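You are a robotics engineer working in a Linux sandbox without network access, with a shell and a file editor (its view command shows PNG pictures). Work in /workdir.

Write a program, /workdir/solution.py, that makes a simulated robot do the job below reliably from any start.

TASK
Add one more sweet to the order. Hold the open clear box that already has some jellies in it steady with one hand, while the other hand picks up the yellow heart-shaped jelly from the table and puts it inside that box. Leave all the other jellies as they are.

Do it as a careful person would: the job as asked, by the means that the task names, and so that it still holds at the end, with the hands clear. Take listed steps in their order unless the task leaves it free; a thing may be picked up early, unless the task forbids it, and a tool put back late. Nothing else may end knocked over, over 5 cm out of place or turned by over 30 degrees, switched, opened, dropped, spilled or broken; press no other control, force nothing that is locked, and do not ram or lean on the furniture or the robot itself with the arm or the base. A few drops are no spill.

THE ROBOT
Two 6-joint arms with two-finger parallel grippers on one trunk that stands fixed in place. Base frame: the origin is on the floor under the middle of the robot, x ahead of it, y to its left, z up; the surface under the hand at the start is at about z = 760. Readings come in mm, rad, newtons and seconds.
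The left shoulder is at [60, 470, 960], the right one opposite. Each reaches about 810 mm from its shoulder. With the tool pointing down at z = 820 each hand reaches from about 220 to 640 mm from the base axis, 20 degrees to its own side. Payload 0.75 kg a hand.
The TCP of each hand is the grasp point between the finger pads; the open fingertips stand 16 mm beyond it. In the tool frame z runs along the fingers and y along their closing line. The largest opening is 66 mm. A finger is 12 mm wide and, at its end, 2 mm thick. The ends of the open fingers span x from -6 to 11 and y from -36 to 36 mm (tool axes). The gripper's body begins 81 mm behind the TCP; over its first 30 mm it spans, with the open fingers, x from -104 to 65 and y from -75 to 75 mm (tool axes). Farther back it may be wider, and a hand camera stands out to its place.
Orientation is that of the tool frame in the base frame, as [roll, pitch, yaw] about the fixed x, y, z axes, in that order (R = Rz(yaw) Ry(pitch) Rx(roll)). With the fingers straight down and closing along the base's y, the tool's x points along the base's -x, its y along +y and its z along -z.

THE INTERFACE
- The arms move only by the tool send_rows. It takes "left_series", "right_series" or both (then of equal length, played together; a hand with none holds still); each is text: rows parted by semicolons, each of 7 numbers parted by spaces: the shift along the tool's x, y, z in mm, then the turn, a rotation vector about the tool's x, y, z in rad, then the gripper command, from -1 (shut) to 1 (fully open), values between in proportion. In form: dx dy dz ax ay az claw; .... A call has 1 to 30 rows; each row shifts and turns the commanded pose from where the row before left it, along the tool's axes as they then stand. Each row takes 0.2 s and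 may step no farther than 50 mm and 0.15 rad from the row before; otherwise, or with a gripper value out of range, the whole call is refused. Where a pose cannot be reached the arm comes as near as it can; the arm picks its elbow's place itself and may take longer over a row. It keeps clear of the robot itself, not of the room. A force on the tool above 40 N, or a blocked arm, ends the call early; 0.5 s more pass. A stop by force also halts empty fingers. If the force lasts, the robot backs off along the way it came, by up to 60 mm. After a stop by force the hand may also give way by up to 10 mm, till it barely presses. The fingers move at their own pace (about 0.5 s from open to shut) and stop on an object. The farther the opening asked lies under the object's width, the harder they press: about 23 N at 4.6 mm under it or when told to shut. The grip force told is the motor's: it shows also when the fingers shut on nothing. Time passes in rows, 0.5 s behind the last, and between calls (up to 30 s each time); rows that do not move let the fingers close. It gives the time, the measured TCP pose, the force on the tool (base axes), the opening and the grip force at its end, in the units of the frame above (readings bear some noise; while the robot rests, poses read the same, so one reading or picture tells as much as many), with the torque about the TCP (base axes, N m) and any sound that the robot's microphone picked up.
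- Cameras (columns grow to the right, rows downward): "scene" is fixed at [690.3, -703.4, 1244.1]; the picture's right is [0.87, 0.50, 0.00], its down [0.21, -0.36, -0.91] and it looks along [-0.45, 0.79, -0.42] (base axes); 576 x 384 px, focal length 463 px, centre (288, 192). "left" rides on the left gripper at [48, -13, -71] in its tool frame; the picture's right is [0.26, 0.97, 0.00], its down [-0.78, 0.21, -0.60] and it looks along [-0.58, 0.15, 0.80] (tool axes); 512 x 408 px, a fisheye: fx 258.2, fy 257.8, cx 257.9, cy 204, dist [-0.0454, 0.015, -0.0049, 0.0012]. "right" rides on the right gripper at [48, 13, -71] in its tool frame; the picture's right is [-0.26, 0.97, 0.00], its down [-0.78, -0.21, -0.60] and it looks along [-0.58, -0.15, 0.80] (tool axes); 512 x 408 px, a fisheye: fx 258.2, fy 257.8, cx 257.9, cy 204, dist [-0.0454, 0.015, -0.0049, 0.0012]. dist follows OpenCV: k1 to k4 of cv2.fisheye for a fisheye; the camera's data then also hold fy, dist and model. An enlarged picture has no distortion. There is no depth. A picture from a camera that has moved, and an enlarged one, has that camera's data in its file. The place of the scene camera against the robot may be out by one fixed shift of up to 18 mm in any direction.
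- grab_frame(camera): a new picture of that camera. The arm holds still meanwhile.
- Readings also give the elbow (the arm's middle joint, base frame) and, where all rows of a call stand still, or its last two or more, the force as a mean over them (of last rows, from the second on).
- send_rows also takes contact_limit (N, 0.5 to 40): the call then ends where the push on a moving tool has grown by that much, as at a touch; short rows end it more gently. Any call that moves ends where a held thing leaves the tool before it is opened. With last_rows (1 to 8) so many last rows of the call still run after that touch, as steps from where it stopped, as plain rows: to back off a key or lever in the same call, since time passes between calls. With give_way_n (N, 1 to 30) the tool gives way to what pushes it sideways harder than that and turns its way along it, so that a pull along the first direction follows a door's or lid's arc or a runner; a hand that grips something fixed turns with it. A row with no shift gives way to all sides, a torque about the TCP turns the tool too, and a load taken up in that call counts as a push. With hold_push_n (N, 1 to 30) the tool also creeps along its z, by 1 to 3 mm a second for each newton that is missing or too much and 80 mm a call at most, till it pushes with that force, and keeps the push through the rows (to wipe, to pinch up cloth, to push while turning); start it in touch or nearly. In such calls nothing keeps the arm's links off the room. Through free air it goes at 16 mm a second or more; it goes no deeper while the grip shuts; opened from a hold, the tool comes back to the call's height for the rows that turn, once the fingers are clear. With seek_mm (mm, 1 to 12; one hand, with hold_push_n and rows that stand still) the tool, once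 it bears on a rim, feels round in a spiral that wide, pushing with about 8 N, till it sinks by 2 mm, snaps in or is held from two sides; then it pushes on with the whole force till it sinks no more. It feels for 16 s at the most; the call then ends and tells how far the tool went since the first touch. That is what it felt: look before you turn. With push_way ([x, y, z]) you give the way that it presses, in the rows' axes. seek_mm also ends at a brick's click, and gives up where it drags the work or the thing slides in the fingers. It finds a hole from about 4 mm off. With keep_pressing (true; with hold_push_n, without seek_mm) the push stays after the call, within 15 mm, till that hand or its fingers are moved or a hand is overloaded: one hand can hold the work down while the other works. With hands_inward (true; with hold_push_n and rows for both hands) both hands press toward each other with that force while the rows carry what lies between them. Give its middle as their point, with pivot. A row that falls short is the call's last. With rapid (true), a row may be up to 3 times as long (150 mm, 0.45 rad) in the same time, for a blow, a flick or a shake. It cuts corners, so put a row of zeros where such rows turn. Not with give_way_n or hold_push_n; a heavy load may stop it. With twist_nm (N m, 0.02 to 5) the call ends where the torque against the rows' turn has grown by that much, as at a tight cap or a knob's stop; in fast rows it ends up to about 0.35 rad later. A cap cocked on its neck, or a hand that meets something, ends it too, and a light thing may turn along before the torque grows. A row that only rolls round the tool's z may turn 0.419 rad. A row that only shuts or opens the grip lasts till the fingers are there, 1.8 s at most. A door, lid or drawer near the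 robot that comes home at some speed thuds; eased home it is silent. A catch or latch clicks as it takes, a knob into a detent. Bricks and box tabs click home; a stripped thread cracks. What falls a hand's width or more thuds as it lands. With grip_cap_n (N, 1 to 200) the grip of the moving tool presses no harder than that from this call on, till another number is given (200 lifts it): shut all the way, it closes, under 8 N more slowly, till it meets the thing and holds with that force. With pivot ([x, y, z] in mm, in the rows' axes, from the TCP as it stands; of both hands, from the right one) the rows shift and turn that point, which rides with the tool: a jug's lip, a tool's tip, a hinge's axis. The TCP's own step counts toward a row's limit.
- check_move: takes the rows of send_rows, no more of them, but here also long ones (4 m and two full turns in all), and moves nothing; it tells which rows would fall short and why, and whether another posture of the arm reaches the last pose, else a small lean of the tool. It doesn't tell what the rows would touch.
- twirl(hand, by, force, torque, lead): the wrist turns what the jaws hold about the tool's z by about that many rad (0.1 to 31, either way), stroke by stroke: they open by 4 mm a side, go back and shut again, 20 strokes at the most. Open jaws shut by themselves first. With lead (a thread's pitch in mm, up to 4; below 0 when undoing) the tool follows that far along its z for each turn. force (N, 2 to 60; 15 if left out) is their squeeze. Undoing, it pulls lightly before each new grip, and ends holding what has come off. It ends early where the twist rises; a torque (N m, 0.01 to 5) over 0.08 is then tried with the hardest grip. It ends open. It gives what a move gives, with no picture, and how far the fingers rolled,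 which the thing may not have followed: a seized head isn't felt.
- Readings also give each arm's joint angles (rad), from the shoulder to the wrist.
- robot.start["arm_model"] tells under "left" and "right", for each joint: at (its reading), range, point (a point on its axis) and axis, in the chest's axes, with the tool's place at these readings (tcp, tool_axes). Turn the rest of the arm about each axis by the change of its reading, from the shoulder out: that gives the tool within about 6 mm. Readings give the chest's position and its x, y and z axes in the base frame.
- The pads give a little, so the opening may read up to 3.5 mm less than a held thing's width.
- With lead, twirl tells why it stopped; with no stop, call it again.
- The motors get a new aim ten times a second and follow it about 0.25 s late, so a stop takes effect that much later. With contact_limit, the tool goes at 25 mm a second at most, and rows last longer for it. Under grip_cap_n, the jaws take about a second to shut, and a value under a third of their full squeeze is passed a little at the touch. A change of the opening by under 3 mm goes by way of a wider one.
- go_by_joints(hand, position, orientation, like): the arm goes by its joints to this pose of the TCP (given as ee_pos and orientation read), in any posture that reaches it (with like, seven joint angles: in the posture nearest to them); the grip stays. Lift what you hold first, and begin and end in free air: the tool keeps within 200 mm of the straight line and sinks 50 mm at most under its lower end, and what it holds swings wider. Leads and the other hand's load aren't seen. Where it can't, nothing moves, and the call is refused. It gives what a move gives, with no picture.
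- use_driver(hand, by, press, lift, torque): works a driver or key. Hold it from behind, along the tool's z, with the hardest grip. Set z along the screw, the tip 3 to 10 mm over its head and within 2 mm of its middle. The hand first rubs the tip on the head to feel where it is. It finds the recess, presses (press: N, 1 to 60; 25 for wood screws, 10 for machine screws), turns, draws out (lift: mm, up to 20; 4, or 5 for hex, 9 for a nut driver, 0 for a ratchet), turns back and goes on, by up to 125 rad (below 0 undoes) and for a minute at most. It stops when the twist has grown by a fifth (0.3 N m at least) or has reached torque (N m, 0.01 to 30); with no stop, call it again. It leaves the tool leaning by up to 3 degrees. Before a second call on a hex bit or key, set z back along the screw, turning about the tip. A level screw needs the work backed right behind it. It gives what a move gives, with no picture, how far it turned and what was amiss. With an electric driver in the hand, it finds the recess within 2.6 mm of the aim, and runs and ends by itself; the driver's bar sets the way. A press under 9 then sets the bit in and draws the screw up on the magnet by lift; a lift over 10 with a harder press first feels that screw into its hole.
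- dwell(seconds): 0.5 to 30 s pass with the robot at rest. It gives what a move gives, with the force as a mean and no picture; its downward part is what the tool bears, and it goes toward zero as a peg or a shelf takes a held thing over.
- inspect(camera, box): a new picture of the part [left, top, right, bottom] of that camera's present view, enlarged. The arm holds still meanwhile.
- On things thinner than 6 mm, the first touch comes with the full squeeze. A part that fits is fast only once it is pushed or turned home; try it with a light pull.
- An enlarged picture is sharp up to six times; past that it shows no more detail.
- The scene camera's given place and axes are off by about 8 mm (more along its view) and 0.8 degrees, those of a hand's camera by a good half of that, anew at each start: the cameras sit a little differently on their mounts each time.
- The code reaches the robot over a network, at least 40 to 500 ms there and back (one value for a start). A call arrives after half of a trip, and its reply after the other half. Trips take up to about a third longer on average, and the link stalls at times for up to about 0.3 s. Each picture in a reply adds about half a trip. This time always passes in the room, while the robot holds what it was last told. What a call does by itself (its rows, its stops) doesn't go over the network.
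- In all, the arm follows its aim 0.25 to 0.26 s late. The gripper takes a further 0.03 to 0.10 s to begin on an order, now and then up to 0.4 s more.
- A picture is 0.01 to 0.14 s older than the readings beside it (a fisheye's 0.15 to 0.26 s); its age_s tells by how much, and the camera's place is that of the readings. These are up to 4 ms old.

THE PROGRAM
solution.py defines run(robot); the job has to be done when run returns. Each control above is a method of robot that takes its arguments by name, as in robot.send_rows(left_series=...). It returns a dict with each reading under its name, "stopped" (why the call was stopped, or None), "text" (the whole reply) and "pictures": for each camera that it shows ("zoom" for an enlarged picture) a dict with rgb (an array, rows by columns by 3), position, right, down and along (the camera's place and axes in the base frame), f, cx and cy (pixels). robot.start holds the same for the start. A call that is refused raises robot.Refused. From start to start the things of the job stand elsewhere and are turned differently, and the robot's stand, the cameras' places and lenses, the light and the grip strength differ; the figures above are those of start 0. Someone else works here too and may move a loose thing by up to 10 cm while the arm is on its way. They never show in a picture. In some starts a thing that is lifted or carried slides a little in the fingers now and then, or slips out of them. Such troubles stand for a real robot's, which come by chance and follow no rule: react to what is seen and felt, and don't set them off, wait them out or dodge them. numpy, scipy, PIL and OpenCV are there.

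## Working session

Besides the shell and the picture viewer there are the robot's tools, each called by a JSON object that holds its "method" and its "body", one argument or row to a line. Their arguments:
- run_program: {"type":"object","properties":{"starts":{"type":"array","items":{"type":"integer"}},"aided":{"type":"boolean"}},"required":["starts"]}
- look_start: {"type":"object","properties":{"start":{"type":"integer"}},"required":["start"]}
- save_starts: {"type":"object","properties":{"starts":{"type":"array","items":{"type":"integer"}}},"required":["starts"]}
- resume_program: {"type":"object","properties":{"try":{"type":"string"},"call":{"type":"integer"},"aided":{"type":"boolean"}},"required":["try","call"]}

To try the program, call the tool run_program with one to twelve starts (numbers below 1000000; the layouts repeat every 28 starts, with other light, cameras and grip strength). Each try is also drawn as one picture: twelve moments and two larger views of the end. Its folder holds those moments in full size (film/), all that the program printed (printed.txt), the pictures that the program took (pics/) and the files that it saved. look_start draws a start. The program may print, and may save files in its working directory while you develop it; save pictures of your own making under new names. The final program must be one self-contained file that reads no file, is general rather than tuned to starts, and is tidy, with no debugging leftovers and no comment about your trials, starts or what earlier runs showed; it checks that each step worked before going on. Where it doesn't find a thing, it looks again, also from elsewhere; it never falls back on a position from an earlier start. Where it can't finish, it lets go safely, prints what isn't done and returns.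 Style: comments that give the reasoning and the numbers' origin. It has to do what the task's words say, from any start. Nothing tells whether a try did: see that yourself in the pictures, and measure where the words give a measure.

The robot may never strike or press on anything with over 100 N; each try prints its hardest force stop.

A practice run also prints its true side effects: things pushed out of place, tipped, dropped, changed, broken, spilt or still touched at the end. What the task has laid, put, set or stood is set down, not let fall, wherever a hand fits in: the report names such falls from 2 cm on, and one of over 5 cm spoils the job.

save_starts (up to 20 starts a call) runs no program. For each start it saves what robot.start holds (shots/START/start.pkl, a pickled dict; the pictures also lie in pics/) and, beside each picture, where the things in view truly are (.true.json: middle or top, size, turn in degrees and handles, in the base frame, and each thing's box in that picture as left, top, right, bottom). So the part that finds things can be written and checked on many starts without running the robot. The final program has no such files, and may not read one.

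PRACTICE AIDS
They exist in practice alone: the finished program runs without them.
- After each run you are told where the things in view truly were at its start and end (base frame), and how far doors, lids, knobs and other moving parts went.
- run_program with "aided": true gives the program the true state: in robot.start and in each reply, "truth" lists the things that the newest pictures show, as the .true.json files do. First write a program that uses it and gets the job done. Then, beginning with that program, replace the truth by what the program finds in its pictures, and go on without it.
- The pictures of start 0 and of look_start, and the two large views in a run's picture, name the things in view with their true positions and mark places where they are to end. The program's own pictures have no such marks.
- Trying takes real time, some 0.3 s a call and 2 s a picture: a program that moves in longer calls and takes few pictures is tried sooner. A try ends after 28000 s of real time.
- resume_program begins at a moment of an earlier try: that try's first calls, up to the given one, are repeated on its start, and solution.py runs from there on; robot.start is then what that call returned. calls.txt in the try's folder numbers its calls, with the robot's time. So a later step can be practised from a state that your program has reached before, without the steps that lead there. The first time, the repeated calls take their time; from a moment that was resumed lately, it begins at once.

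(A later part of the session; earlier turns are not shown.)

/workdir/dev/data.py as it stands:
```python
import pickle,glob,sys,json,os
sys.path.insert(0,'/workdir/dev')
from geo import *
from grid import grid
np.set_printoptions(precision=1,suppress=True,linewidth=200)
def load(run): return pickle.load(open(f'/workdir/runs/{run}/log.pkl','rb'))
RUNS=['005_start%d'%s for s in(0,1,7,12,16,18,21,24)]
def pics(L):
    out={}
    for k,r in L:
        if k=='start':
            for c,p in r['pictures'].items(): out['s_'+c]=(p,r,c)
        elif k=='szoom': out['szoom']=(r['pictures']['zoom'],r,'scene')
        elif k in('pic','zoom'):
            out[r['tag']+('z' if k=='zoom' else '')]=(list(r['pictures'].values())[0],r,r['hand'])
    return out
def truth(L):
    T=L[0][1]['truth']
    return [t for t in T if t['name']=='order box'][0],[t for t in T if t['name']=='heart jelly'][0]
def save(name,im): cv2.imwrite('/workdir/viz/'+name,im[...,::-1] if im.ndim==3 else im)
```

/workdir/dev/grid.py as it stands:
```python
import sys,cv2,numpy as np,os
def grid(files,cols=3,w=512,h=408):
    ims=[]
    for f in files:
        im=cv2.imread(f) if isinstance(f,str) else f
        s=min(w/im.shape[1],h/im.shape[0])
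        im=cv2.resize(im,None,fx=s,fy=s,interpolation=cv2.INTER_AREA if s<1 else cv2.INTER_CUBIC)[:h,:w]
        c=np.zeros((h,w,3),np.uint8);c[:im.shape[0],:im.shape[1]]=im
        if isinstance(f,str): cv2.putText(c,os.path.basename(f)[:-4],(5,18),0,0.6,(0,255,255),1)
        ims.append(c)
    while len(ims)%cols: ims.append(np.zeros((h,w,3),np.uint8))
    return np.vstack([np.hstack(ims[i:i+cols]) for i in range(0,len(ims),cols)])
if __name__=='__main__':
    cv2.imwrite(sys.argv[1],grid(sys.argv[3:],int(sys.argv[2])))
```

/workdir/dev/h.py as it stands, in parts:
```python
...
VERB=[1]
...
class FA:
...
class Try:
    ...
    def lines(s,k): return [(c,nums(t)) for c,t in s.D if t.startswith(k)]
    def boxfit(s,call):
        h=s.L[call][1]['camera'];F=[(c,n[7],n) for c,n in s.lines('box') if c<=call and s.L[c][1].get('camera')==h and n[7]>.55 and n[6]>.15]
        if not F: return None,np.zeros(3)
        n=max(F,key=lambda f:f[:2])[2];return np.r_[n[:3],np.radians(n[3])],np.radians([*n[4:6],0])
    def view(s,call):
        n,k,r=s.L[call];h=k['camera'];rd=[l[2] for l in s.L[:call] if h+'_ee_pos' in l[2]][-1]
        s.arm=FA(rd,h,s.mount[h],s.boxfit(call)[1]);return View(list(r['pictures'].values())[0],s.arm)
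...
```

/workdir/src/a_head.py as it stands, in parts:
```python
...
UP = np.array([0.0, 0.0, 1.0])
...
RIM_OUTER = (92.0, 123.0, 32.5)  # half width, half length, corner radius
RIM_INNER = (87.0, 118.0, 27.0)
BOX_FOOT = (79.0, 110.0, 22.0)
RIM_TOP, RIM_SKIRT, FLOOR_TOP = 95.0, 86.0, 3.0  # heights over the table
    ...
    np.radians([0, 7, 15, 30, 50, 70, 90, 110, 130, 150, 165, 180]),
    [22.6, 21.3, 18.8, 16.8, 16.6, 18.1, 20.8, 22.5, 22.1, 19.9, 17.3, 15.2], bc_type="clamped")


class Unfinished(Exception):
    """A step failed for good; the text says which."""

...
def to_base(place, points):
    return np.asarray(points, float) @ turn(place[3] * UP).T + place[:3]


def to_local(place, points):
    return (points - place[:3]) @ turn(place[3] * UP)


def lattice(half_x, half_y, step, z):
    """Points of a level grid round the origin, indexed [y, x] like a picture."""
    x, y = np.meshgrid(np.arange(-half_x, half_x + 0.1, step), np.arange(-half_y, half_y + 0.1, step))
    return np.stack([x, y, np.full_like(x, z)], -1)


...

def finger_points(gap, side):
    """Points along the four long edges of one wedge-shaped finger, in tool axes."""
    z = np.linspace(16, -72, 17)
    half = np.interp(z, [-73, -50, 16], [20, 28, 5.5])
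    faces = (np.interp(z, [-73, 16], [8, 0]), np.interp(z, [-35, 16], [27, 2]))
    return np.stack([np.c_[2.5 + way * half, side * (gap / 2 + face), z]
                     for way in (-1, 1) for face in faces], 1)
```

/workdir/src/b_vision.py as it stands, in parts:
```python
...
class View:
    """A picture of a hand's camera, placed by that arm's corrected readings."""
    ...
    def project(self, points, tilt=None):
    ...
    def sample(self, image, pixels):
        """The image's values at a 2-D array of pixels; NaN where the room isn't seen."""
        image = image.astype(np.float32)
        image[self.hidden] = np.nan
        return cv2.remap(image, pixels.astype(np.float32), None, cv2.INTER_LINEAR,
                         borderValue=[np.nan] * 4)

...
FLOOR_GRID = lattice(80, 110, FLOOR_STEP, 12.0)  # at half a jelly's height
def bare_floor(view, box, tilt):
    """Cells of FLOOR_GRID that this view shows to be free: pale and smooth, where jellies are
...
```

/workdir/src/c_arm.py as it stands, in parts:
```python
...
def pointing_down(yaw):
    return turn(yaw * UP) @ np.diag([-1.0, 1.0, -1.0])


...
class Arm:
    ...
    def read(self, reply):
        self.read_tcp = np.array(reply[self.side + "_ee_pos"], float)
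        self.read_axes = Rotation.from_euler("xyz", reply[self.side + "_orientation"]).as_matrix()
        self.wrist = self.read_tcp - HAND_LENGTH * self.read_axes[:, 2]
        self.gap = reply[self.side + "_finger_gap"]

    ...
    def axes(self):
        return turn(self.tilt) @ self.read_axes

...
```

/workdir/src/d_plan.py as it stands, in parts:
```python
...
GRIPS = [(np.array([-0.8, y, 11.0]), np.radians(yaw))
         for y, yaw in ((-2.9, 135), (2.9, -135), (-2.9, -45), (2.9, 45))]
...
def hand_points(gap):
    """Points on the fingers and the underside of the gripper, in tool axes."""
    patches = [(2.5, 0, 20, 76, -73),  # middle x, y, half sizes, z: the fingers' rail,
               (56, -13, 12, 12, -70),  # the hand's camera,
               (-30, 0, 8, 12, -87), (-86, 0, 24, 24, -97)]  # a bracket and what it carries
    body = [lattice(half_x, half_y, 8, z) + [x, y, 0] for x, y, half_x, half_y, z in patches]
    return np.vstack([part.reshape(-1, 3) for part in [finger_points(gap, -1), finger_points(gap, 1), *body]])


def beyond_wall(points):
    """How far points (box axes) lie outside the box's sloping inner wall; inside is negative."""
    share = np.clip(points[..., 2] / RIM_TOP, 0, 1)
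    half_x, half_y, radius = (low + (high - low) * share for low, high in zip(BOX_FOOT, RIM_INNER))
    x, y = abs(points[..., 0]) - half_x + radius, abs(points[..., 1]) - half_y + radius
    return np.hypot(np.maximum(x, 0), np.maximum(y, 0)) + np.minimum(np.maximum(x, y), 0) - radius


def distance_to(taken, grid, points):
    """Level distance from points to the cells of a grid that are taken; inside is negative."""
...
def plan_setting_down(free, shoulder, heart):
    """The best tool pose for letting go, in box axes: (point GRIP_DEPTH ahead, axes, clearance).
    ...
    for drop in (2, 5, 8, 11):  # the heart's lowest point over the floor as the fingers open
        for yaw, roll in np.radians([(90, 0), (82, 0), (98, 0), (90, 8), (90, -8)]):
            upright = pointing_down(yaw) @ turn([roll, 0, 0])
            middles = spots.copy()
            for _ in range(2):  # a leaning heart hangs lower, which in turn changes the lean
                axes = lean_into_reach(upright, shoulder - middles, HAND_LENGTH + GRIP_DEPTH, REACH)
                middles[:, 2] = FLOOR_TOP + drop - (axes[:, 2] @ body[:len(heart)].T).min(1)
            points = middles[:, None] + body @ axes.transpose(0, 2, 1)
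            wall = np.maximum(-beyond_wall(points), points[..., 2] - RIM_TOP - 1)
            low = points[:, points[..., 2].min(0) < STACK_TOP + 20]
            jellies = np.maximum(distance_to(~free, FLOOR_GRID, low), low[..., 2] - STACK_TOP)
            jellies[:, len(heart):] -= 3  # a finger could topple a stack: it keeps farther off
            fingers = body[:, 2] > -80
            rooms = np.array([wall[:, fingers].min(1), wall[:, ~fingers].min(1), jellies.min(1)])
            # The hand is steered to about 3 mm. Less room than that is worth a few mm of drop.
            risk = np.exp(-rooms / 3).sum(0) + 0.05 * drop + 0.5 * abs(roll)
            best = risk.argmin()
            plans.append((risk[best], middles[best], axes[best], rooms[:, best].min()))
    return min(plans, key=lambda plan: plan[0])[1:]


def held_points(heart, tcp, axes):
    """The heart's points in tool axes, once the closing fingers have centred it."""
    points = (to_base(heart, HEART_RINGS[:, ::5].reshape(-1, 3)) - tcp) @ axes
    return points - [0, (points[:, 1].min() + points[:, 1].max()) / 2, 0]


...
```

View /workdir/viz/a.png

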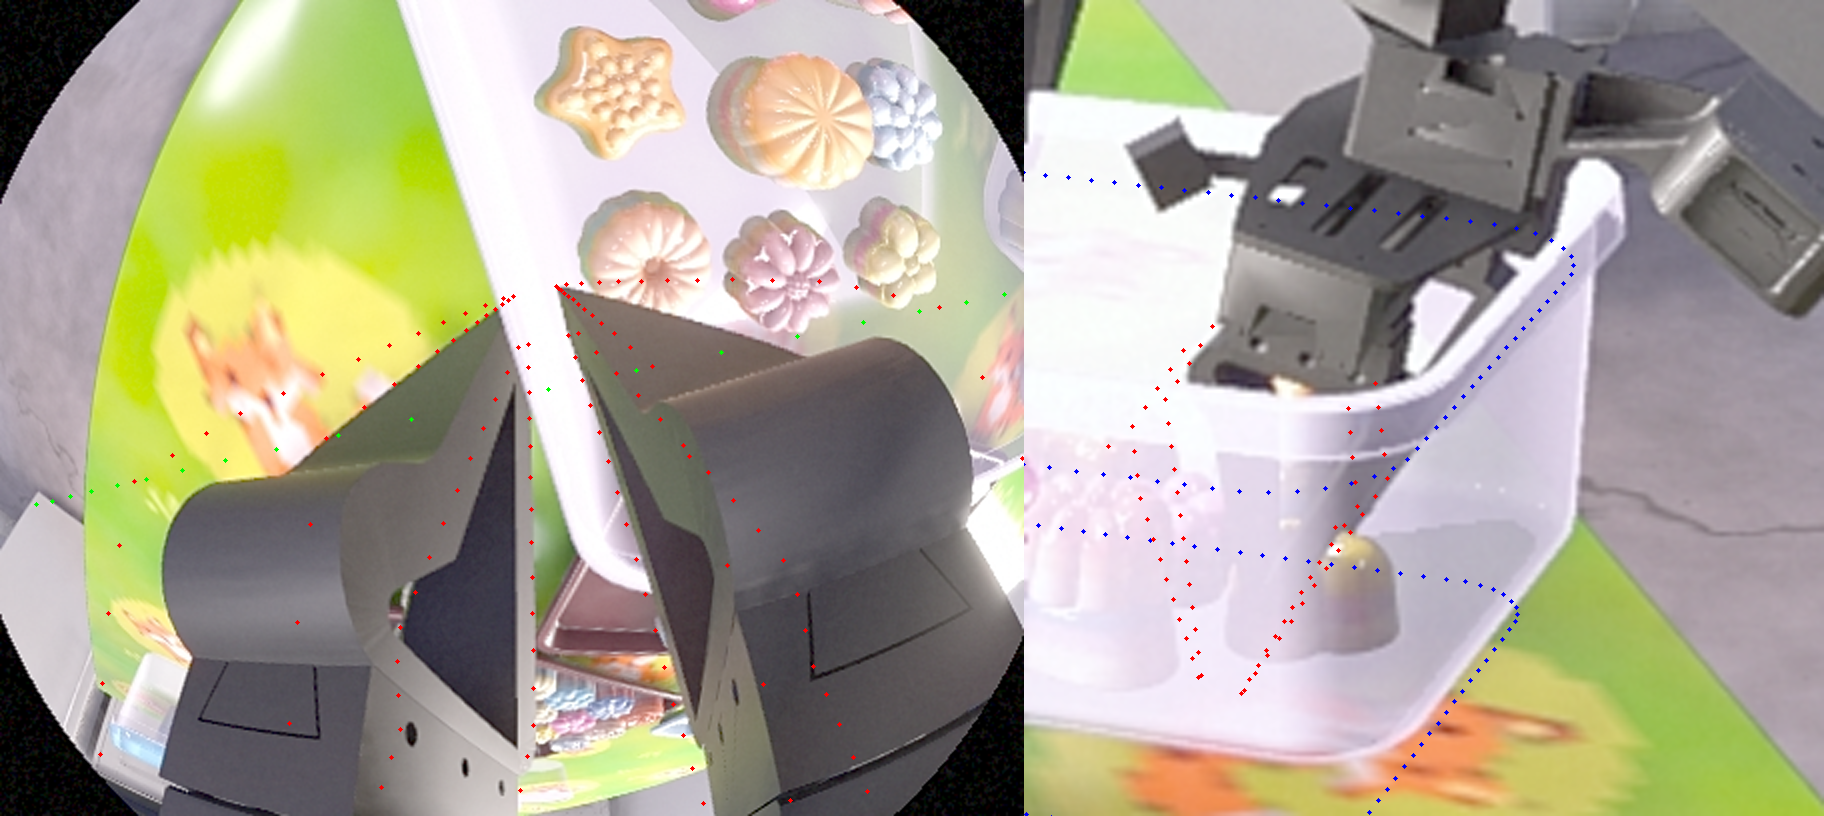

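```bash
cd /workdir && cat > /tmp/g.py <<'E'
exec(open('/workdir/dev/h.py').read())
np.set_printoptions(precision=1,suppress=True,linewidth=200)
ims=[];FR={}
J=np.array([(-52,41),(-5,26),(45,25)])
for n in ['011_%d'%s for s in (2,4,5,6,8,10,11,12,13,14,15,16)]:
    T=Try(n);cs=[c for c,_ in T.lines('free')]
    cr=[c for c in cs if T.L[c][1]['camera']=='right'][-1];cl=[c for c in cs if T.L[c][1]['camera']=='left'][0]
    fs=[];tops=[]
    for c in (cr,cl):
        v=T.view(c);box,tilt=T.boxfit(c);fs.append(bare_floor(v,box,tilt)[0])
        tops.append(np.nan_to_num(v.sample(v.rgb,v.project(to_base(box,lattice(80,110,.5,12))))).astype(np.uint8))
    FR[n]=fs[0]|fs[1]
    if len(ims)<12:
      for f,t in zip(fs,tops):
        t=t.copy();m=cv2.resize(f.astype(np.uint8),t.shape[1::-1],interpolation=0)
        cv2.drawContours(t,cv2.findContours(m,cv2.RETR_LIST,1)[0],-1,(255,0,0),1)
        for j in J:cv2.circle(t,tuple((j+[80,110])*2),41,(0,0,255),1)
        ims.append(t[::-1][:260])
    P=np.array([[u,v,0] for u,v in((-20,60),(0,60),(15,60),(30,60))],float)
    print(n,distance_to(~FR[n],FLOOR_GRID,P)-(np.linalg.norm(P[:,None,:2]-J,axis=2).min(1)-20.5))
pickle.dump(FR,open('/tmp/fr.pkl','wb'))
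save('a.png',tile(ims,4,321,260))
E
python /tmp/g.py; cat /tmp/t5.py
```

```text
011_2 [-3.1 -0.3  0.2 -4.2]
011_4 [-3.5 -0.7 -0.6 -2.5]
011_5 [-3.2 -0.7 -1.2 -2.5]
011_6 [-3.5 -0.7 -1.2 -3.3]
011_8 [-3.5 -0.7 -1.2 -2.5]
011_10 [-4.9 -1.4 -1.6 -3. ]
011_11 [-3.5 -0.7 -1.2 -1.6]
011_12 [-3.2 -0.7 -1.2 -1.5]
011_13 [-3.5 -0.7 -1.2 -3.3]
011_14 [-3.2 -0.3 -0.6 -2.5]
011_15 [-4.9 -0.9 -1.8 -1.5]
011_16 [-4.9 -1.4 -1.8 -2.5]
exec(open('/workdir/dev/h.py').read())
import time
J=np.array([[-52,41],[-5,26],[45,25],[-50,-14],[-3,-29],[49,-30],[-52,-70],[-3,-84],[49,-80]])
free=np.linalg.norm(FLOOR_GRID[:,:,None,:2]-J,axis=-1).min(2)>20.5
for g in(0,1,2):
  p,y=GRIPS[g];H=held_points(np.zeros(4),p+12*UP,pointing_down(y));print(H.min(0),H.max(0))
  for b in((430,-47),(430,-97),(480,-47),(480,-97),(430,-147),(480,-197)):
    t=time.time();m,ax,room=plan_setting_down(free,to_local(np.array([*b,760,np.radians(55)]),np.array([60,470,960])),H)
    print(b,m,np.degrees(Rotation.from_matrix(ax@pointing_down(0)).as_euler('xyz')),room,time.time()-t)
st=shot(0)[0]
class Rb: start=st
a=Arm(Rb,'left');print(a.aim*100,st['left_joint angles'],a.pose(a.aim)[0],a.read_tcp)
```

View /workdir/viz/a.png

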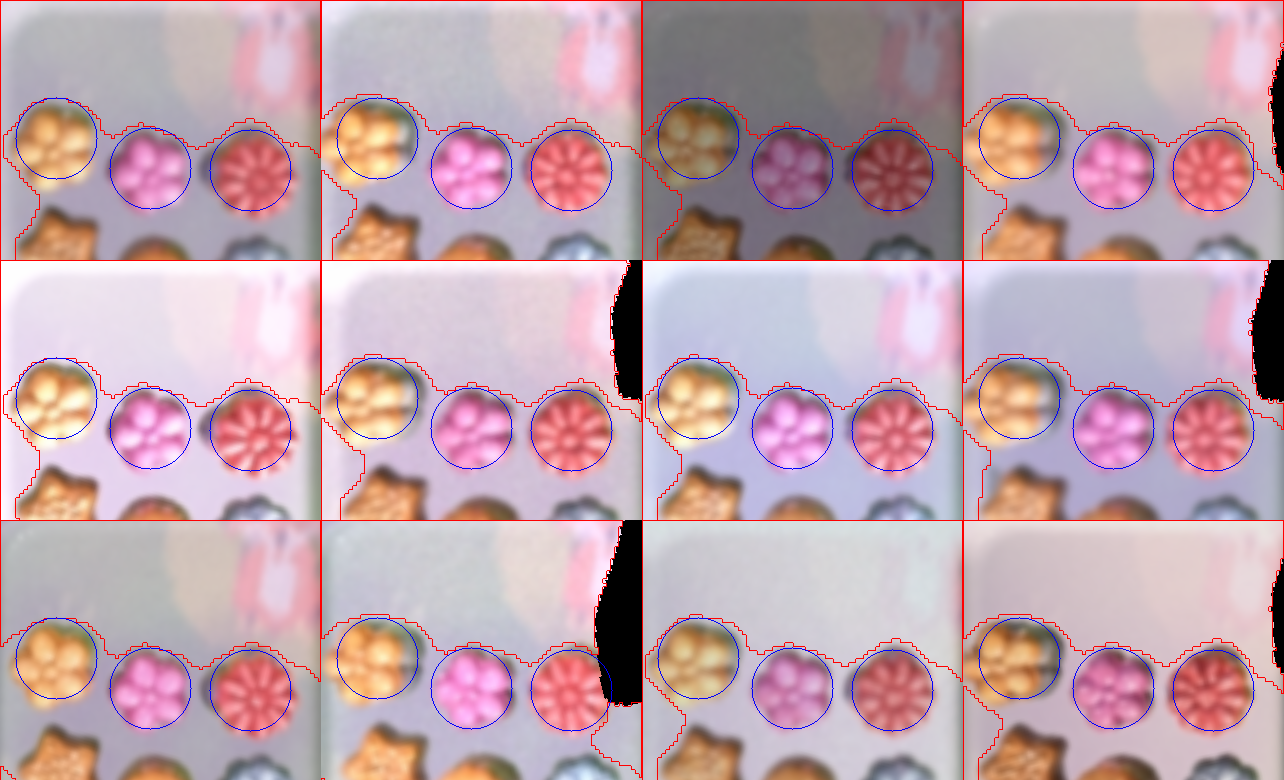

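```bash
cd /workdir && cp -r src src_v1 && python - <<'E'
import re
p='src/a_head.py';s=open(p).read()
s=s.replace("RIM_INNER = (87.0, 118.0, 27.0)","RIM_INNER = (87.0, 118.0, 35.0)");open(p,'w').write(s)
p='src/d_plan.py';s=open(p).read()
s=s.replace('''    patches = [(2.5, 0, 20, 76, -73),  # middle x, y, half sizes, z: the fingers' rail,
''','''    patches = [(2.5, 0, 20, 76, -73),  # middle x, y, half sizes, z: the fingers' rail,
               (2.5, gap / 2 + 33, 28, 8, -55), (2.5, -gap / 2 - 33, 28, 8, -55),  # their round ears,
''');open(p,'w').write(s)
E
cat > /tmp/t5.py <<'E'
exec(open('/workdir/dev/h.py').read())
np.set_printoptions(precision=1,suppress=True,linewidth=200)
import time
free=pickle.load(open('/tmp/fr.pkl','rb'))['011_5']
for g in(0,1,2):
  p,y=GRIPS[g];H=held_points(np.zeros(4),p+12*UP,pointing_down(y));print(H.min(0),H.max(0))
  for b in((430,-47),(430,-97),(480,-47),(480,-97),(430,-147),(480,-197),(459,-163),(448,-146),(438,-129)):
    t=time.time();m,ax,room=plan_setting_down(free,to_local(np.array([*b,760,np.radians(55)]),np.array([60,470,960])),H)
    print(b,m,np.degrees(Rotation.from_matrix(ax@pointing_down(0)).as_euler('xyz')),'room %.1f drop %.0f t %.1f'%(room,(m+(H-12*UP)@ax.T)[:,2].min()-3,time.time()-t))
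E
python /tmp/t5.py
```

```text
[-23.4 -19.1   3.1] [15.1 19.1 22. ]
(430, -47) [28.  80.  26.6] [-8.  0. 90.] room 4.7 drop 11 t 0.3
(430, -97) [-20.   82.   27.5] [ 9.3  2.9 90.4] room 3.5 drop 11 t 0.3
(480, -47) [28.  82.  26.5] [-7.8  0.6 89.9] room 4.2 drop 11 t 0.3
(480, -97) [10.  66.  29.9] [-1.8 16.3 88.6] room 1.8 drop 11 t 0.3
(430, -147) [-26.   74.   32.6] [16.6 15.7 93.4] room 0.1 drop 11 t 0.3
(480, -197) [28.  90.  35.1] [ 9.  29.3 84.4] room -26.8 drop 11 t 0.3
(459, -163) [ 4.  76.  33.6] [ 7.9 24.1 83.7] room -11.9 drop 11 t 0.3
(448, -146) [-20.   72.   33.3] [17.1 17.8 94. ] room -3.8 drop 11 t 0.3
(438, -129) [ 4.  66.  30.8] [ 0.8 17.8 88.9] room 2.1 drop 11 t 0.3
[-23.1 -19.2   3.1] [15.1 19.2 22. ]
(430, -47) [28.  80.  26.6] [-8.  0. 90.] room 4.7 drop 11 t 0.3
(430, -97) [16.  70.  27.8] [-4.4  7.9 89.1] room 3.5 drop 11 t 0.3
(480, -47) [28.  82.  26.6] [-7.8  0.6 89.9] room 4.3 drop 11 t 0.3
(480, -97) [10.  68.  30.2] [-1.9 15.8 88.6] room 0.8 drop 11 t 0.3
(430, -147) [ 4.  68.  31.2] [ 2.6 20.2 89. ] room -1.7 drop 11 t 0.3
(480, -197) [22.  90.  33.7] [ 9.5 29.9 84.5] room -27.4 drop 11 t 0.3
(459, -163) [ 4. 78. 32.] [ 7.7 23.6 83.6] room -12.6 drop 11 t 0.3
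(448, -146) [-2.  70.  30.7] [ 9.7 19.6 91.7] room -4.7 drop 11 t 0.2
(438, -129) [ 4.  66.  30.5] [ 0.7 17.8 88.9] room 1.8 drop 11 t 0.2
[-15.1 -19.1   3.1] [23.4 19.1 22. ]
(430, -47) [28.  80.  26.6] [-8.  0. 90.] room 4.7 drop 11 t 0.2
(430, -97) [-20.   84.   27.1] [ 9.1  2.5 90.4] room 4.2 drop 11 t 0.2
(480, -47) [28.  82.  26.6] [-7.8  0.6 89.9] room 4.4 drop 11 t 0.2
(480, -97) [-2.  74.  27.6] [ 5.  12.9 90.6] room 0.3 drop 11 t 0.2
(430, -147) [-14.   72.   29.4] [ 9.9 18.1 91.6] room -2.7 drop 11 t 0.2
(480, -197) [34.  90.  30.7] [ 8.5 28.6 84.2] room -30.2 drop 11 t 0.2
(459, -163) [10.  78.  29.7] [ 7.2 23.  83.5] room -14.1 drop 11 t 0.2
(448, -146) [-20.   74.   30.7] [16.8 17.3 93.8] room -5.0 drop 11 t 0.2
(438, -129) [-8.  74.  28.2] [ 7.1 14.2 90.9] room -0.3 drop 11 t 0.2
```

```bash
cd /workdir && cat > /tmp/g.py <<'E'
exec(open('/workdir/dev/h.py').read())
np.set_printoptions(precision=1,suppress=True,linewidth=200)
T=Try('011_5');L=load('012_start5')
a=FA([l[2] for l in T.L[:49] if 'right_ee_pos' in l[2]][-1],'right',T.mount['right']);v=View(L[1][2]['pictures']['right'],a)
print(a.gap)
pr=lambda P:v.project(np.array(P)@a.read_axes.T+a.read_tcp,np.zeros(3))*2+.5
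for name,l,r in [('inner junction',(422,461),(645,410)),('outer junction',(293,474),(808,358)),('ear inner bottom',(370,665),(735,607)),('ear outer bottom',(191,658),(967,530)),('hole apex',(515,385),(581,366)),('hole corner',(457,558),(665,507)),('hole far corner',(517,748),(706,750))]:
    f=lambda x:np.r_[pr([x[0],-a.gap/2-x[1],x[2]])-l,pr([x[0],a.gap/2+x[1],x[2]])-r]
    s=least_squares(f,[20,10,-40]);print(name,s.x,s.fun)
print(pr([8,-a.gap/2,16]),pr([8,a.gap/2,16]))
E
python /tmp/g.py
```

```text
8.2
inner junction [ 16.9   6.7 -37. ] [-0.5 -2.6  0.5  2.4]
outer junction [ 13.1  27.5 -29.8] [-0.8 -3.9  0.8  3.5]
ear inner bottom [ 14.8   9.3 -57.4] [-0.1 -4.2  1.   3.6]
ear outer bottom [ 14.4  30.5 -57.6] [ 0.3 -2.3  0.8  1.7]
hole apex [ 2.3  1.4 -4.8] [-0.5 -2.2  0.5  2.2]
hole corner [  4.2   7.5 -38.6] [-0.9 -6.7  1.4  6.3]
hole far corner [-30.7   9.6 -54.6] [  0.8  14.5  -3.2 -13.7]
[513.9 296.3] [556.2 286.4]
```

```bash
cd /workdir && cat > /tmp/g.py <<'E'
exec(open('/workdir/dev/h.py').read())
np.set_printoptions(precision=1,suppress=True,linewidth=200)
T=Try('011_5');L=load('012_start5');ims=[]
for h,rd,c in (('right',L[4][2],1),('left',L[4][2],6)):
    a=FA(rd,h,T.mount[h]);v=View(L[c][2]['pictures'][h],a)
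    im=np.clip((v.lens['rgb']/255.)**.5*255,0,255).astype(np.uint8);im=cv2.resize(im,None,fx=2,fy=2,interpolation=cv2.INTER_CUBIC)
    def dr(P,col,r=2):
        P=np.array(P,float);P=np.vstack([np.linspace(p,q,8) for p,q in zip(P[:-1],P[1:])])
        for s in(-1,1):
            for q in v.project((P+[0,a.gap/2,0])*[1,s,1]@a.read_axes.T+a.read_tcp,np.zeros(3)): cv2.circle(im,tuple((q*2+.5).astype(int)),r,col,-1)
    dr([[7,0,16],[17,6.7,-37]],(255,0,0));dr([[7,2,16],[13,27.5,-30]],(255,0,0))
    dr([[-3,0,16],[-25.5,6,-50]],(0,255,0));dr([[-3,0,16],[-35,9,-55]],(0,0,255))
    ims.append(im[250:,100:1000])
save('a.png',np.hstack(ims))
E
python /tmp/g.py
```

```text
(no output)
```

View /workdir/viz/a.png

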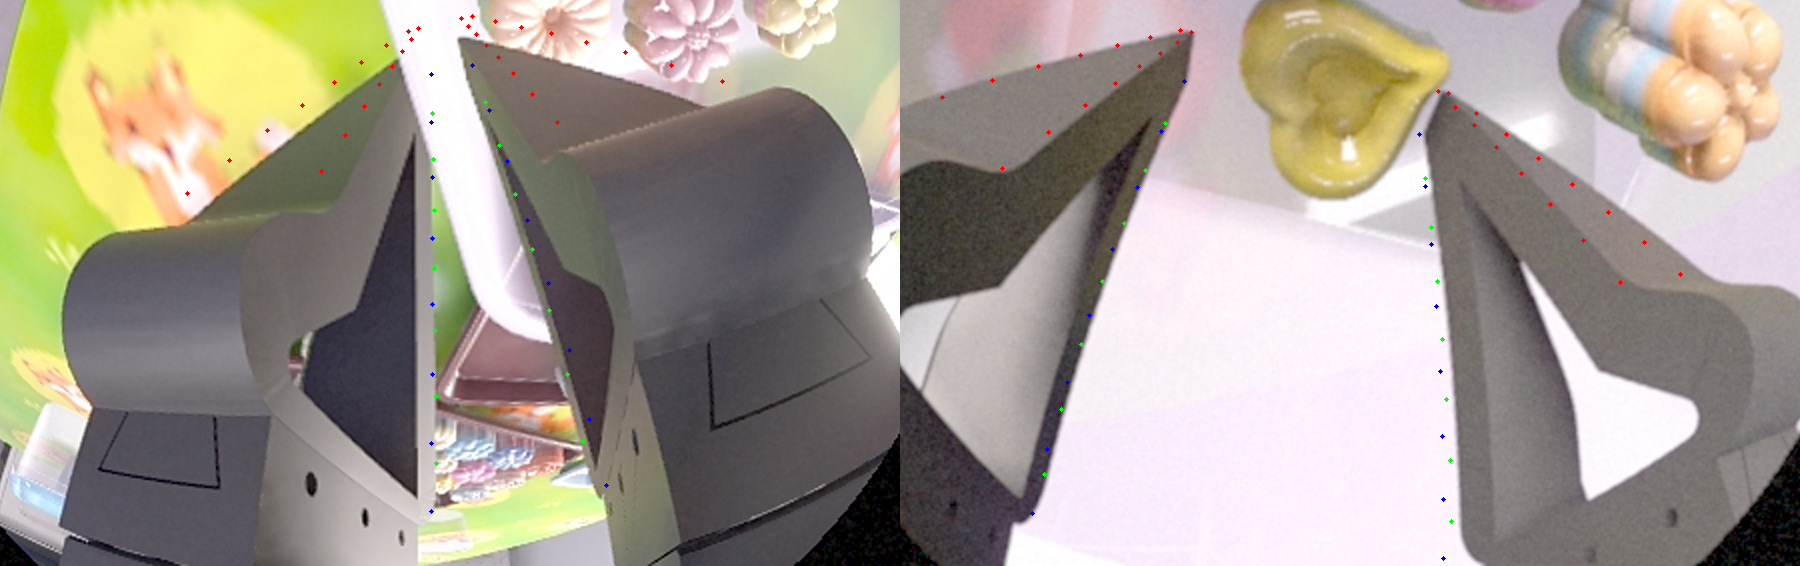

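```bash
cd /workdir && cat > /tmp/g.py <<'E'
exec(open('/workdir/dev/h.py').read())
np.set_printoptions(precision=1,suppress=True,linewidth=200)
T=Try('011_5');L=load('012_start5');print(T.mount)
a=FA(L[4][2],'left',T.mount['left']);v=View(L[6][2]['pictures']['left'],a)
pr=lambda P:v.project(np.array(P)@a.read_axes.T+a.read_tcp,np.zeros(3))*2+.5+[800,-250]
for name,l,r in [('tip+',(1193,33),(1441,92)),('tip-',(1189,78),(1425,135)),('far',(1036,505),(1461,520)),('inner junction',(1003,174),(1652,286)),('hole corner',(1000,287),(1600,370)),('hole far corner',(1022,497),(1587,500))]:
    f=lambda x:np.r_[pr([x[0],-a.gap/2-x[1],x[2]])-l,pr([x[0],a.gap/2+x[1],x[2]])-r]
    s=least_squares(f,[0,10,-20]);print(name,s.x,s.fun)
for n in ['011_%d'%s for s in (2,4,5,6,8,10,11,12,13,14,15,16)]: print(n,[x for c,x in Try(n).lines('mount')])
E
python /tmp/g.py
```

```text
{'right': array([-1.1, -6. , -2.8]), 'left': array([-3.2,  2.1,  5.7])}
tip+ [ 8.3 -0.7 13.2] [-0.   0.2  0.1 -0.2]
tip- [ 1.4 -1.7  9.5] [-0.4  1.9  0.5 -2. ]
far [-20.7   4.8 -53.5] [  4.4 -13.5   1.6  15.9]
inner junction [ 22.8   2.5 -43.2] [ 0.5 -2.  -0.3  2.8]
hole corner [ 12.1   4.1 -44.9] [ 0.4 -1.1  0.   1.5]
hole far corner [ 13.2  -3.1 -59.6] [  3.6 -10.7   3.4  14.5]
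011_2 [array([ 1.9, -4.9, -1.7,  1. ]), array([-1.9,  2.8,  7.3,  1. ])]
011_4 [array([-3.1,  2.3,  0.8,  1. ]), array([-4.5, -2.1,  3.5,  1. ])]
011_5 [array([-1.1, -6. , -2.8,  0.8]), array([-3.2,  2.1,  5.7,  1. ])]
011_6 [array([-0.4,  0.2, -0.1,  1. ]), array([ 2.8,  0.7, -1.6,  1. ])]
011_8 [array([-1. ,  6.3,  1.7,  0.8]), array([-1.1,  0.8, -7.9,  1. ])]
011_10 [array([-2. ,  1.9,  0.7,  1. ]), array([ 4.4, -1.3, -5.4,  0.9])]
011_11 [array([ 0. , -1.2,  1.9,  0.9]), array([ 1.3, -0.5, -0.6,  1. ])]
011_12 [array([ 5. , -1.4, -5.5,  1. ]), array([-4.1,  8.1,  4.8,  0.9])]
011_13 [array([-6.9, -4.2,  7.7,  0.9]), array([2. , 0. , 4.8, 0.9])]
011_14 [array([-3.4, -4.1,  3.4,  1. ]), array([-2.6, -0.1,  1.8,  0.9])]
011_15 [array([-0.1,  4. , -5.5,  1. ]), array([-8. ,  2.7,  7.9,  1. ])]
011_16 [array([6. , 0.1, 0.1, 1. ]), array([ 4.9, -0.3, -0.5,  1. ])]
```

```bash
cd /workdir && python - <<'E'
p='src/a_head.py';s=open(p).read()
i=s.index('def finger_points')
s=s[:i]+'''def finger_points(gap, side):
    """Points along the four long edges of one wedge-shaped finger, in tool axes."""
    z = np.linspace(16, -72, 17)
    rear, front, pad, back = (np.interp(z, FINGER[:, 0], column) for column in FINGER.T[1:])
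    return np.stack([np.c_[x, side * (gap / 2 + y), z] for x in (rear, front) for y in (pad, back)], 1)


'''
s=s.replace('''bc_type="clamped")
''','''bc_type="clamped")
FINGER = np.array([  # sections in tool axes: z, least and most x, least and most y from the pad
    [-72, -18, 20, 8, 31], [-54, -29, 28, 6, 31], [-42, -25, 27, 5, 31], [-30, -20, 17, 4, 28],
    [16, -3, 8, 0, 2]])
''')
open(p,'w').write(s)
p='src/d_plan.py';s=open(p).read()
s=s.replace('''               (2.5, gap / 2 + 33, 28, 8, -55), (2.5, -gap / 2 - 33, 28, 8, -55),  # their round ears,
''','');open(p,'w').write(s)
E
python /tmp/t5.py
cat > /tmp/g.py <<'E'
exec(open('/workdir/dev/h.py').read())
ims=[]
for s in (2,5,8,13):
  T=Try('011_%d'%s)
  cr=[i for i,l in enumerate(T.L) if l[0]=='grab_frame' and l[1]['camera']=='right']
  c=T.lines('release')[0][0]
  for c in (cr[1],cr[-1],c-7):
    v=T.view(c);im=np.clip((v.lens['rgb']/255.)**.7*255,0,255).astype(np.uint8)
    cv2.drawContours(im,cv2.findContours(v.hidden.astype(np.uint8),cv2.RETR_LIST,1)[0],-1,(255,0,0),1);ims.append(im)
save('a.png',tile(ims,3,512,408))
E
python /tmp/g.py
```

```text
[-23.4 -19.1   3.1] [15.1 19.1 22. ]
(430, -47) [28.  76.  17.6] [-8.  0. 90.] room 4.4 drop 2 t 0.2
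(430, -97) [22.  70.  17.7] [-4.8  7.2 89.2] room 4.2 drop 2 t 0.2
(480, -47) [16.  76.  18.3] [ 0.1  0.6 82. ] room 5.1 drop 5 t 0.2
(480, -97) [10.  66.  29.9] [-1.8 16.3 88.6] room 4.0 drop 11 t 0.2
(430, -147) [ 4.  68.  31.5] [ 8.8 17.2 91.3] room -0.5 drop 11 t 0.2
(480, -197) [16.  90.  35.5] [10.1 30.6 84.8] room -27.7 drop 11 t 0.2
(459, -163) [16.  74.  33.3] [ 7.1 23.4 83.5] room -11.8 drop 11 t 0.2
(448, -146) [ 4.  68.  32.3] [ 9.4 19.5 91.6] room -2.7 drop 11 t 0.2
(438, -129) [10.  66.  30.5] [ 0.3 17.2 88.8] room 2.9 drop 11 t 0.2
[-23.1 -19.2   3.1] [15.1 19.2 22. ]
(430, -47) [28.  76.  17.6] [-8.  0. 90.] room 4.4 drop 2 t 0.2
(430, -97) [22.  70.  18.5] [-4.8  7.2 89.2] room 4.2 drop 2 t 0.2
(480, -47) [22.  74.  20.8] [-7.1  2.9 89.6] room 4.2 drop 5 t 0.2
(480, -97) [10.  68.  30.2] [-1.9 15.8 88.6] room 3.0 drop 11 t 0.2
(430, -147) [10. 68. 31.] [ 2.1 19.6 89. ] room -1.6 drop 11 t 0.2
(480, -197) [28.  90.  33.6] [ 9.  29.3 84.4] room -29.9 drop 11 t 0.2
(459, -163) [16.  76.  31.9] [ 7.  22.9 83.4] room -12.9 drop 11 t 0.2
(448, -146) [ 4.  70.  30.5] [ 9.2 19.  91.5] room -3.5 drop 11 t 0.3
(438, -129) [10.  68.  30.2] [ 0.1 16.8 88.8] room 1.5 drop 11 t 0.3
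[-15.1 -19.1   3.1] [23.4 19.1 22. ]
(430, -47) [28.  76.  17.6] [-8.  0. 90.] room 4.4 drop 2 t 0.2
(430, -97) [22.  70.  18.2] [-4.8  7.2 89.2] room 4.2 drop 2 t 0.2
(480, -47) [22.  74.  20.9] [-7.1  2.9 89.6] room 4.2 drop 5 t 0.2
(480, -97) [-2.  74.  27.6] [ 5.  12.9 90.6] room 0.7 drop 11 t 0.2
(430, -147) [16.  66.  28.6] [ 5.6 17.4 82.9] room -2.5 drop 11 t 0.2
(480, -197) [22.  90.  30.9] [ 9.5 29.9 84.5] room -30.5 drop 11 t 0.2
(459, -163) [16.  78.  29.6] [ 6.8 22.3 83.3] room -14.2 drop 11 t 0.2
(448, -146) [ 4.  70.  29.3] [ 9.2 19.  91.5] room -4.4 drop 11 t 0.3
(438, -129) [-2. 74. 28.] [ 6.6 13.7 90.8] room -0.3 drop 11 t 0.2
```

View /workdir/viz/a.png

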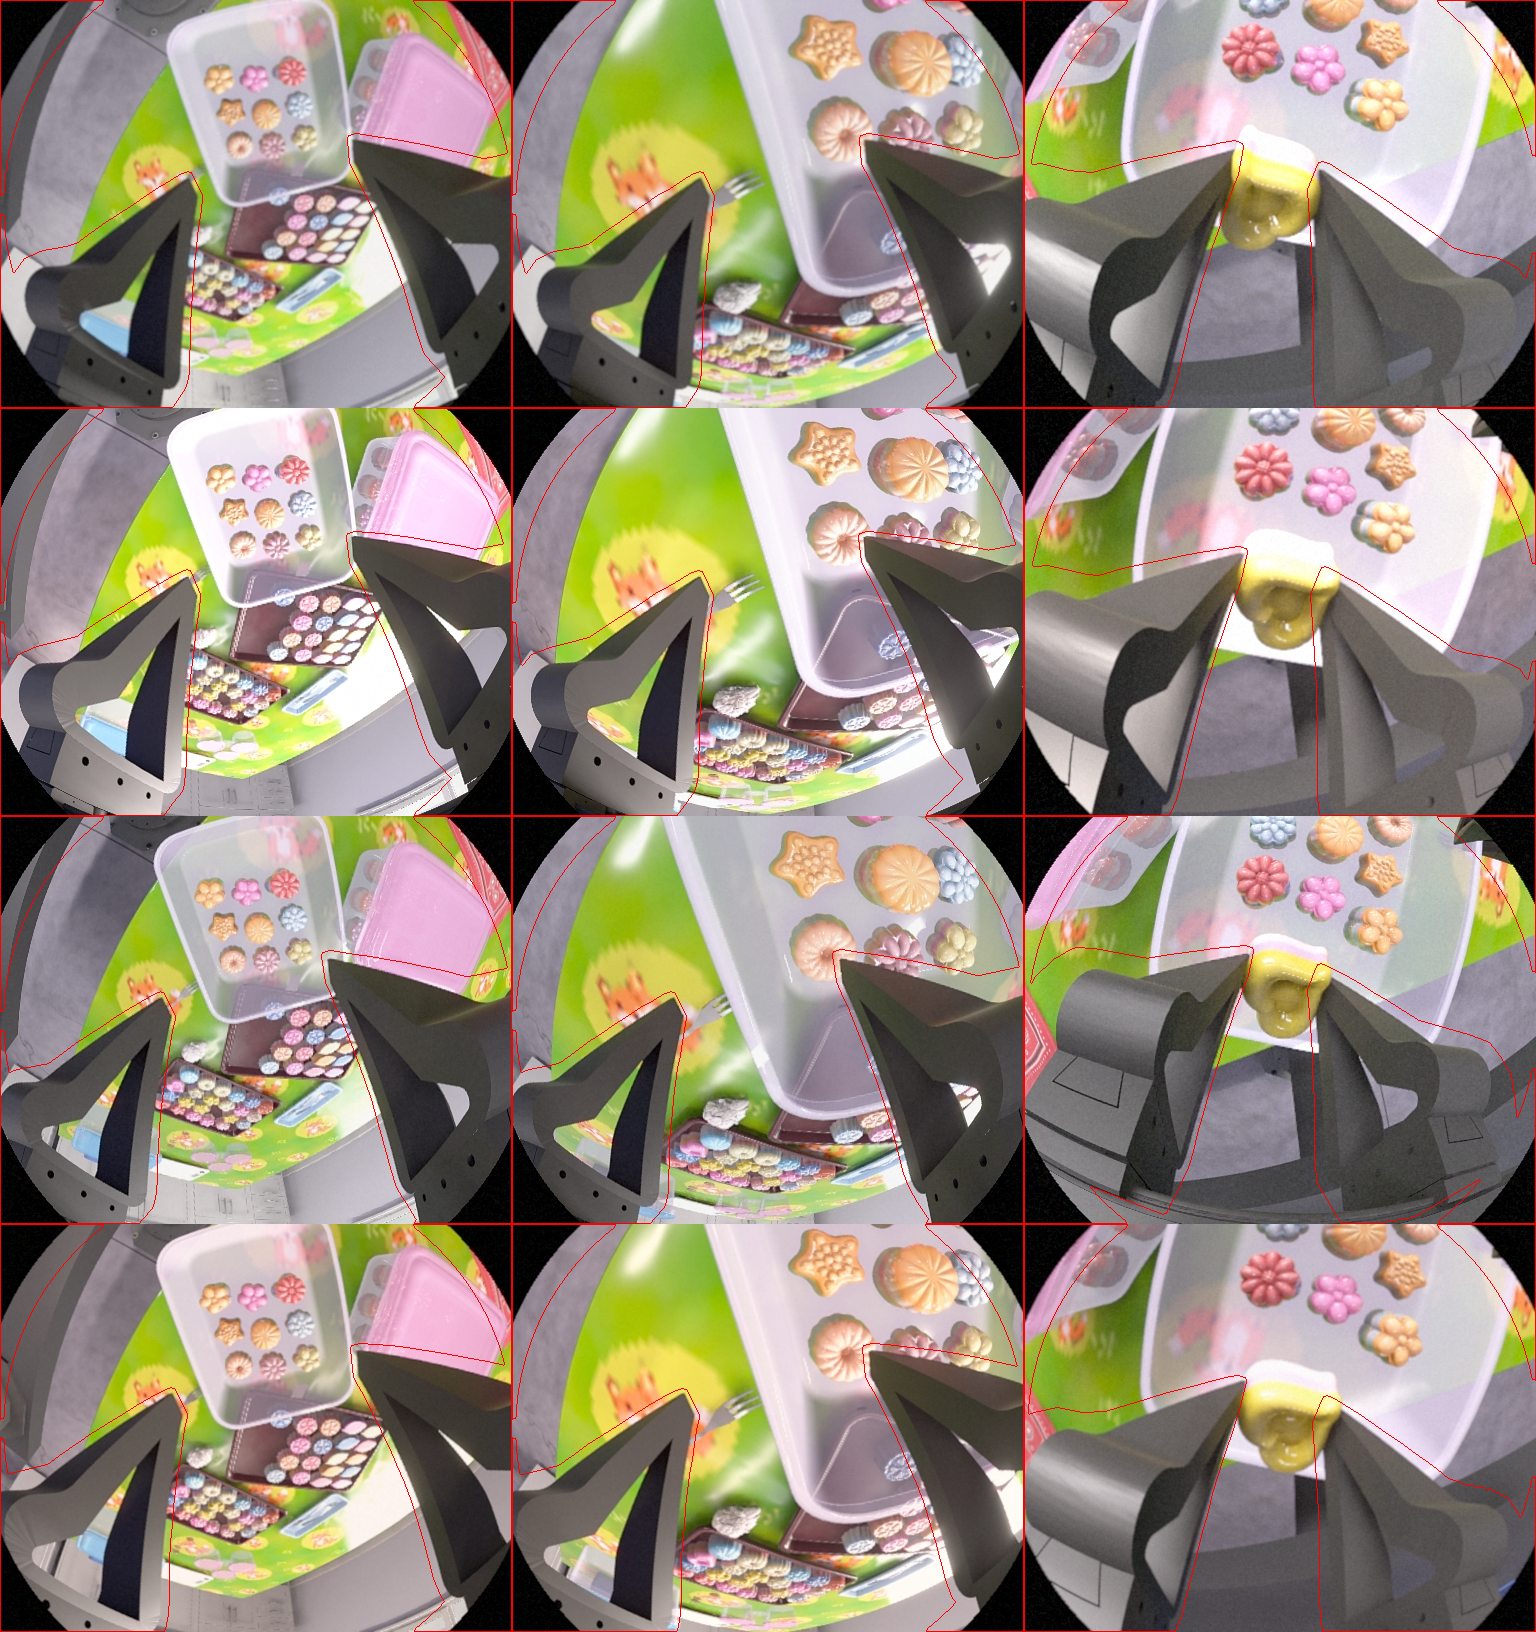

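```bash
cd /workdir && python - <<'E'
p='src/d_plan.py';s=open(p).read()
s=s.replace('''            wall = np.maximum(-beyond_wall(points), points[..., 2] - RIM_TOP - 1)
''','''            wall = np.maximum(abs(beyond_wall(points) - 15) - 15, points[..., 2] - RIM_TOP - 1)
''').replace("plans.append((risk[best], middles[best], axes[best], rooms[:, best].min()))","plans.append((risk[best], middles[best], axes[best], rooms[:, best].min()));VERB[1:] and print('  ',drop,np.degrees([yaw,roll]),middles[best],rooms[:,best],risk[best].round(2))")
open('/tmp/d_plan.py','w').write(s)
E
cat > /tmp/t6.py <<'E'
exec(open('/workdir/dev/h.py').read())
exec(open('/tmp/d_plan.py').read())
np.set_printoptions(precision=1,suppress=True,linewidth=200)
free=pickle.load(open('/tmp/fr.pkl','rb'))['011_5'];VERB.append(1)
p,y=GRIPS[0];H=held_points(np.zeros(4),p+12*UP,pointing_down(y))
for b in((480,-97),(430,-147)):
    m,ax,room=plan_setting_down(free,to_local(np.array([*b,760,np.radians(55)]),np.array([60,470,960])),H)
    print(b,m,np.degrees(Rotation.from_matrix(ax@pointing_down(0)).as_euler('xyz')),'room %.1f drop %.0f'%(room,(m+(H-12*UP)@ax.T)[:,2].min()-3))
    body=np.vstack([H,hand_points(46)]);P=m+(body-12*UP)@ax.T
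    wall=np.maximum(abs(beyond_wall(P)-15)-15,P[:,2]-96);j=np.maximum(distance_to(~free,FLOOR_GRID,P),P[:,2]-48)
    for i in wall.argsort()[:4]:print('wall',wall[i].round(1),body[i],P[i])
    for i in j.argsort()[:4]:print('jel',i<len(H),j[i].round(1),body[i],P[i])
E
python /tmp/t6.py
```

```text
   2 [90.  0.] [-8.  72.  20.9] [1.  0.3 0.9] 2.46
   2 [82.  0.] [-2.  64.  21.5] [ 0.4  2.1 -0.1] 2.48
   2 [98.  0.] [-2.  60.  21.8] [ 4.  -3.1 -4.7] 8.04
   2 [90.  8.] [16.  66.  20.7] [1.9 4.1 3.9] 1.22
   2 [90. -8.] [-20.   74.   21.7] [0.9 2.6 1.5] 1.94
   5 [90.  0.] [10.  68.  23.7] [ 1.7 -0.1  4.8] 2.06
   5 [82.  0.] [16.  66.  23.7] [0.8 2.4 1.1] 2.17
   5 [98.  0.] [10.  66.  23.9] [-1.5 -2.7  3.3] 4.73
   5 [90.  8.] [10.  66.  23.9] [4.  5.7 2.4] 1.18
   5 [90. -8.] [-20.   74.   24.7] [1.1 2.7 1.5] 2.02
   8 [90.  0.] [10.  66.  26.9] [3.  2.5 3.9] 1.47
   8 [82.  0.] [16.  66.  26.7] [1.  5.3 1.1] 1.98
   8 [98.  0.] [10.  64.  27.1] [-0.  -0.2  1.5] 3.07
   8 [90.  8.] [16.  66.  26.7] [2.3 8.6 3.9] 1.27
   8 [90. -8.] [-20.   74.   27.7] [1.3 2.9 1.5] 2.1
   11 [90.  0.] [10.  66.  29.9] [3.2 5.5 3.9] 1.33
   11 [82.  0.] [16.  66.  29.7] [1.2 8.3 1.1] 1.98
   11 [98.  0.] [10.  64.  30.1] [0.1 2.8 1.5] 2.5
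   11 [90.  8.] [10.  66.  29.9] [4.4 8.3 4. ] 1.17
   11 [90. -8.] [-20.   74.   30.7] [1.5 3.  1.5] 2.19
(480, -97) [10.  66.  29.9] [-1.8 16.3 88.6] room 4.0 drop 11
wall 4.4 [-28.1 -54.  -55.5] [ 63.  111.1  88.4]
wall 4.4 [-28.1  54.  -55.5] [-44.9 112.8  85.2]
wall 4.9 [-28.1  29.2 -55.5] [-20.1 112.4  85.9]
wall 5.8 [-27.7 -54.  -50. ] [ 63.1 109.1  83.3]
jel True 4.1 [14.6  7.9 22. ] [ 2.  49.3 24.2]
jel True 5.3 [11.6 14.8 22. ] [-4.8 52.3 23.1]
jel True 5.4 [15.1  1.3 22. ] [ 8.6 48.7 24.5]
jel True 6.7 [ 13.8 -19.   22. ] [28.9 49.6 24.8]
   2 [90.  0.] [-14.   68.   23.3] [-1.  -1.  -2.1] 4.94
   2 [82.  0.] [-8.  62.  23.6] [-2.5  1.4 -2.9] 5.72
   2 [98.  0.] [-8.  60.  23.8] [ 0.6 -5.6 -7.2] 18.18
   2 [90.  8.] [10.  66.  22.7] [-0.7 -2.3  3.6] 3.87
   2 [90. -8.] [-26.   72.   23.8] [-2.4  0.8 -0.8] 4.47
   5 [90.  0.] [-14.   68.   26.3] [-0.8 -0.9 -2.1] 4.93
   5 [82.  0.] [16.  64.  25.4] [-1.4 -2.7 -0.3] 5.39
   5 [98.  0.] [-8.  62.  26.6] [-0.8 -6.4 -6.2] 17.92
   5 [90.  8.] [10.  64.  25.8] [0.8 0.2 1.9] 2.53
   5 [90. -8.] [-26.   72.   26.8] [-1.3  1.  -0.8] 3.92
   8 [90.  0.] [ 4.  68.  28.5] [-0.2 -3.5  4.3] 4.89
   8 [82.  0.] [16.  64.  28.4] [-1.2  0.3 -0.3] 3.92
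   8 [98.  0.] [10.  64.  28.7] [-3.9 -6.1  1.3] 12.33
   8 [90.  8.] [10.  64.  28.9] [1.  3.2 1.9] 2.06
   8 [90. -8.] [-26.   72.   29.8] [-1.1  1.1 -0.8] 3.92
   11 [90.  0.] [ 4.  68.  31.5] [ 0.  -0.5  4.3] 2.98
   11 [82.  0.] [16.  64.  31.4] [-1.1  3.3 -0.3] 3.42
   11 [98.  0.] [10.  62.  31.9] [-2.3 -3.7 -0.7] 7.41
   11 [90.  8.] [10.  64.  31.9] [1.1 6.  1.9] 1.97
   11 [90. -8.] [-26.   72.   32.8] [-0.9  1.3 -0.8] 3.93
(430, -147) [10.  64.  31.9] [ 2.5 20.5 89. ] room 1.1 drop 11
wall 1.1 [-28.1 -54.  -55.5] [ 67.7 112.1  83. ]
wall 1.7 [-28.1  54.  -55.5] [-40.1 115.6  87.4]
wall 2.4 [-28.1  29.2 -55.5] [-15.3 114.8  86.4]
wall 2.5 [-24.7 -54.  -61. ] [ 67.9 110.9  89.3]
jel True 1.9 [14.6  7.9 22. ] [ 1.4 47.1 27.9]
jel True 3.2 [11.6 14.8 22. ] [-5.5 50.2 27.2]
jel True 3.3 [15.1  1.3 22. ] [ 8.  46.4 27.9]
jel True 4.9 [14.9 -4.5 22. ] [13.8 46.4 27.6]
```

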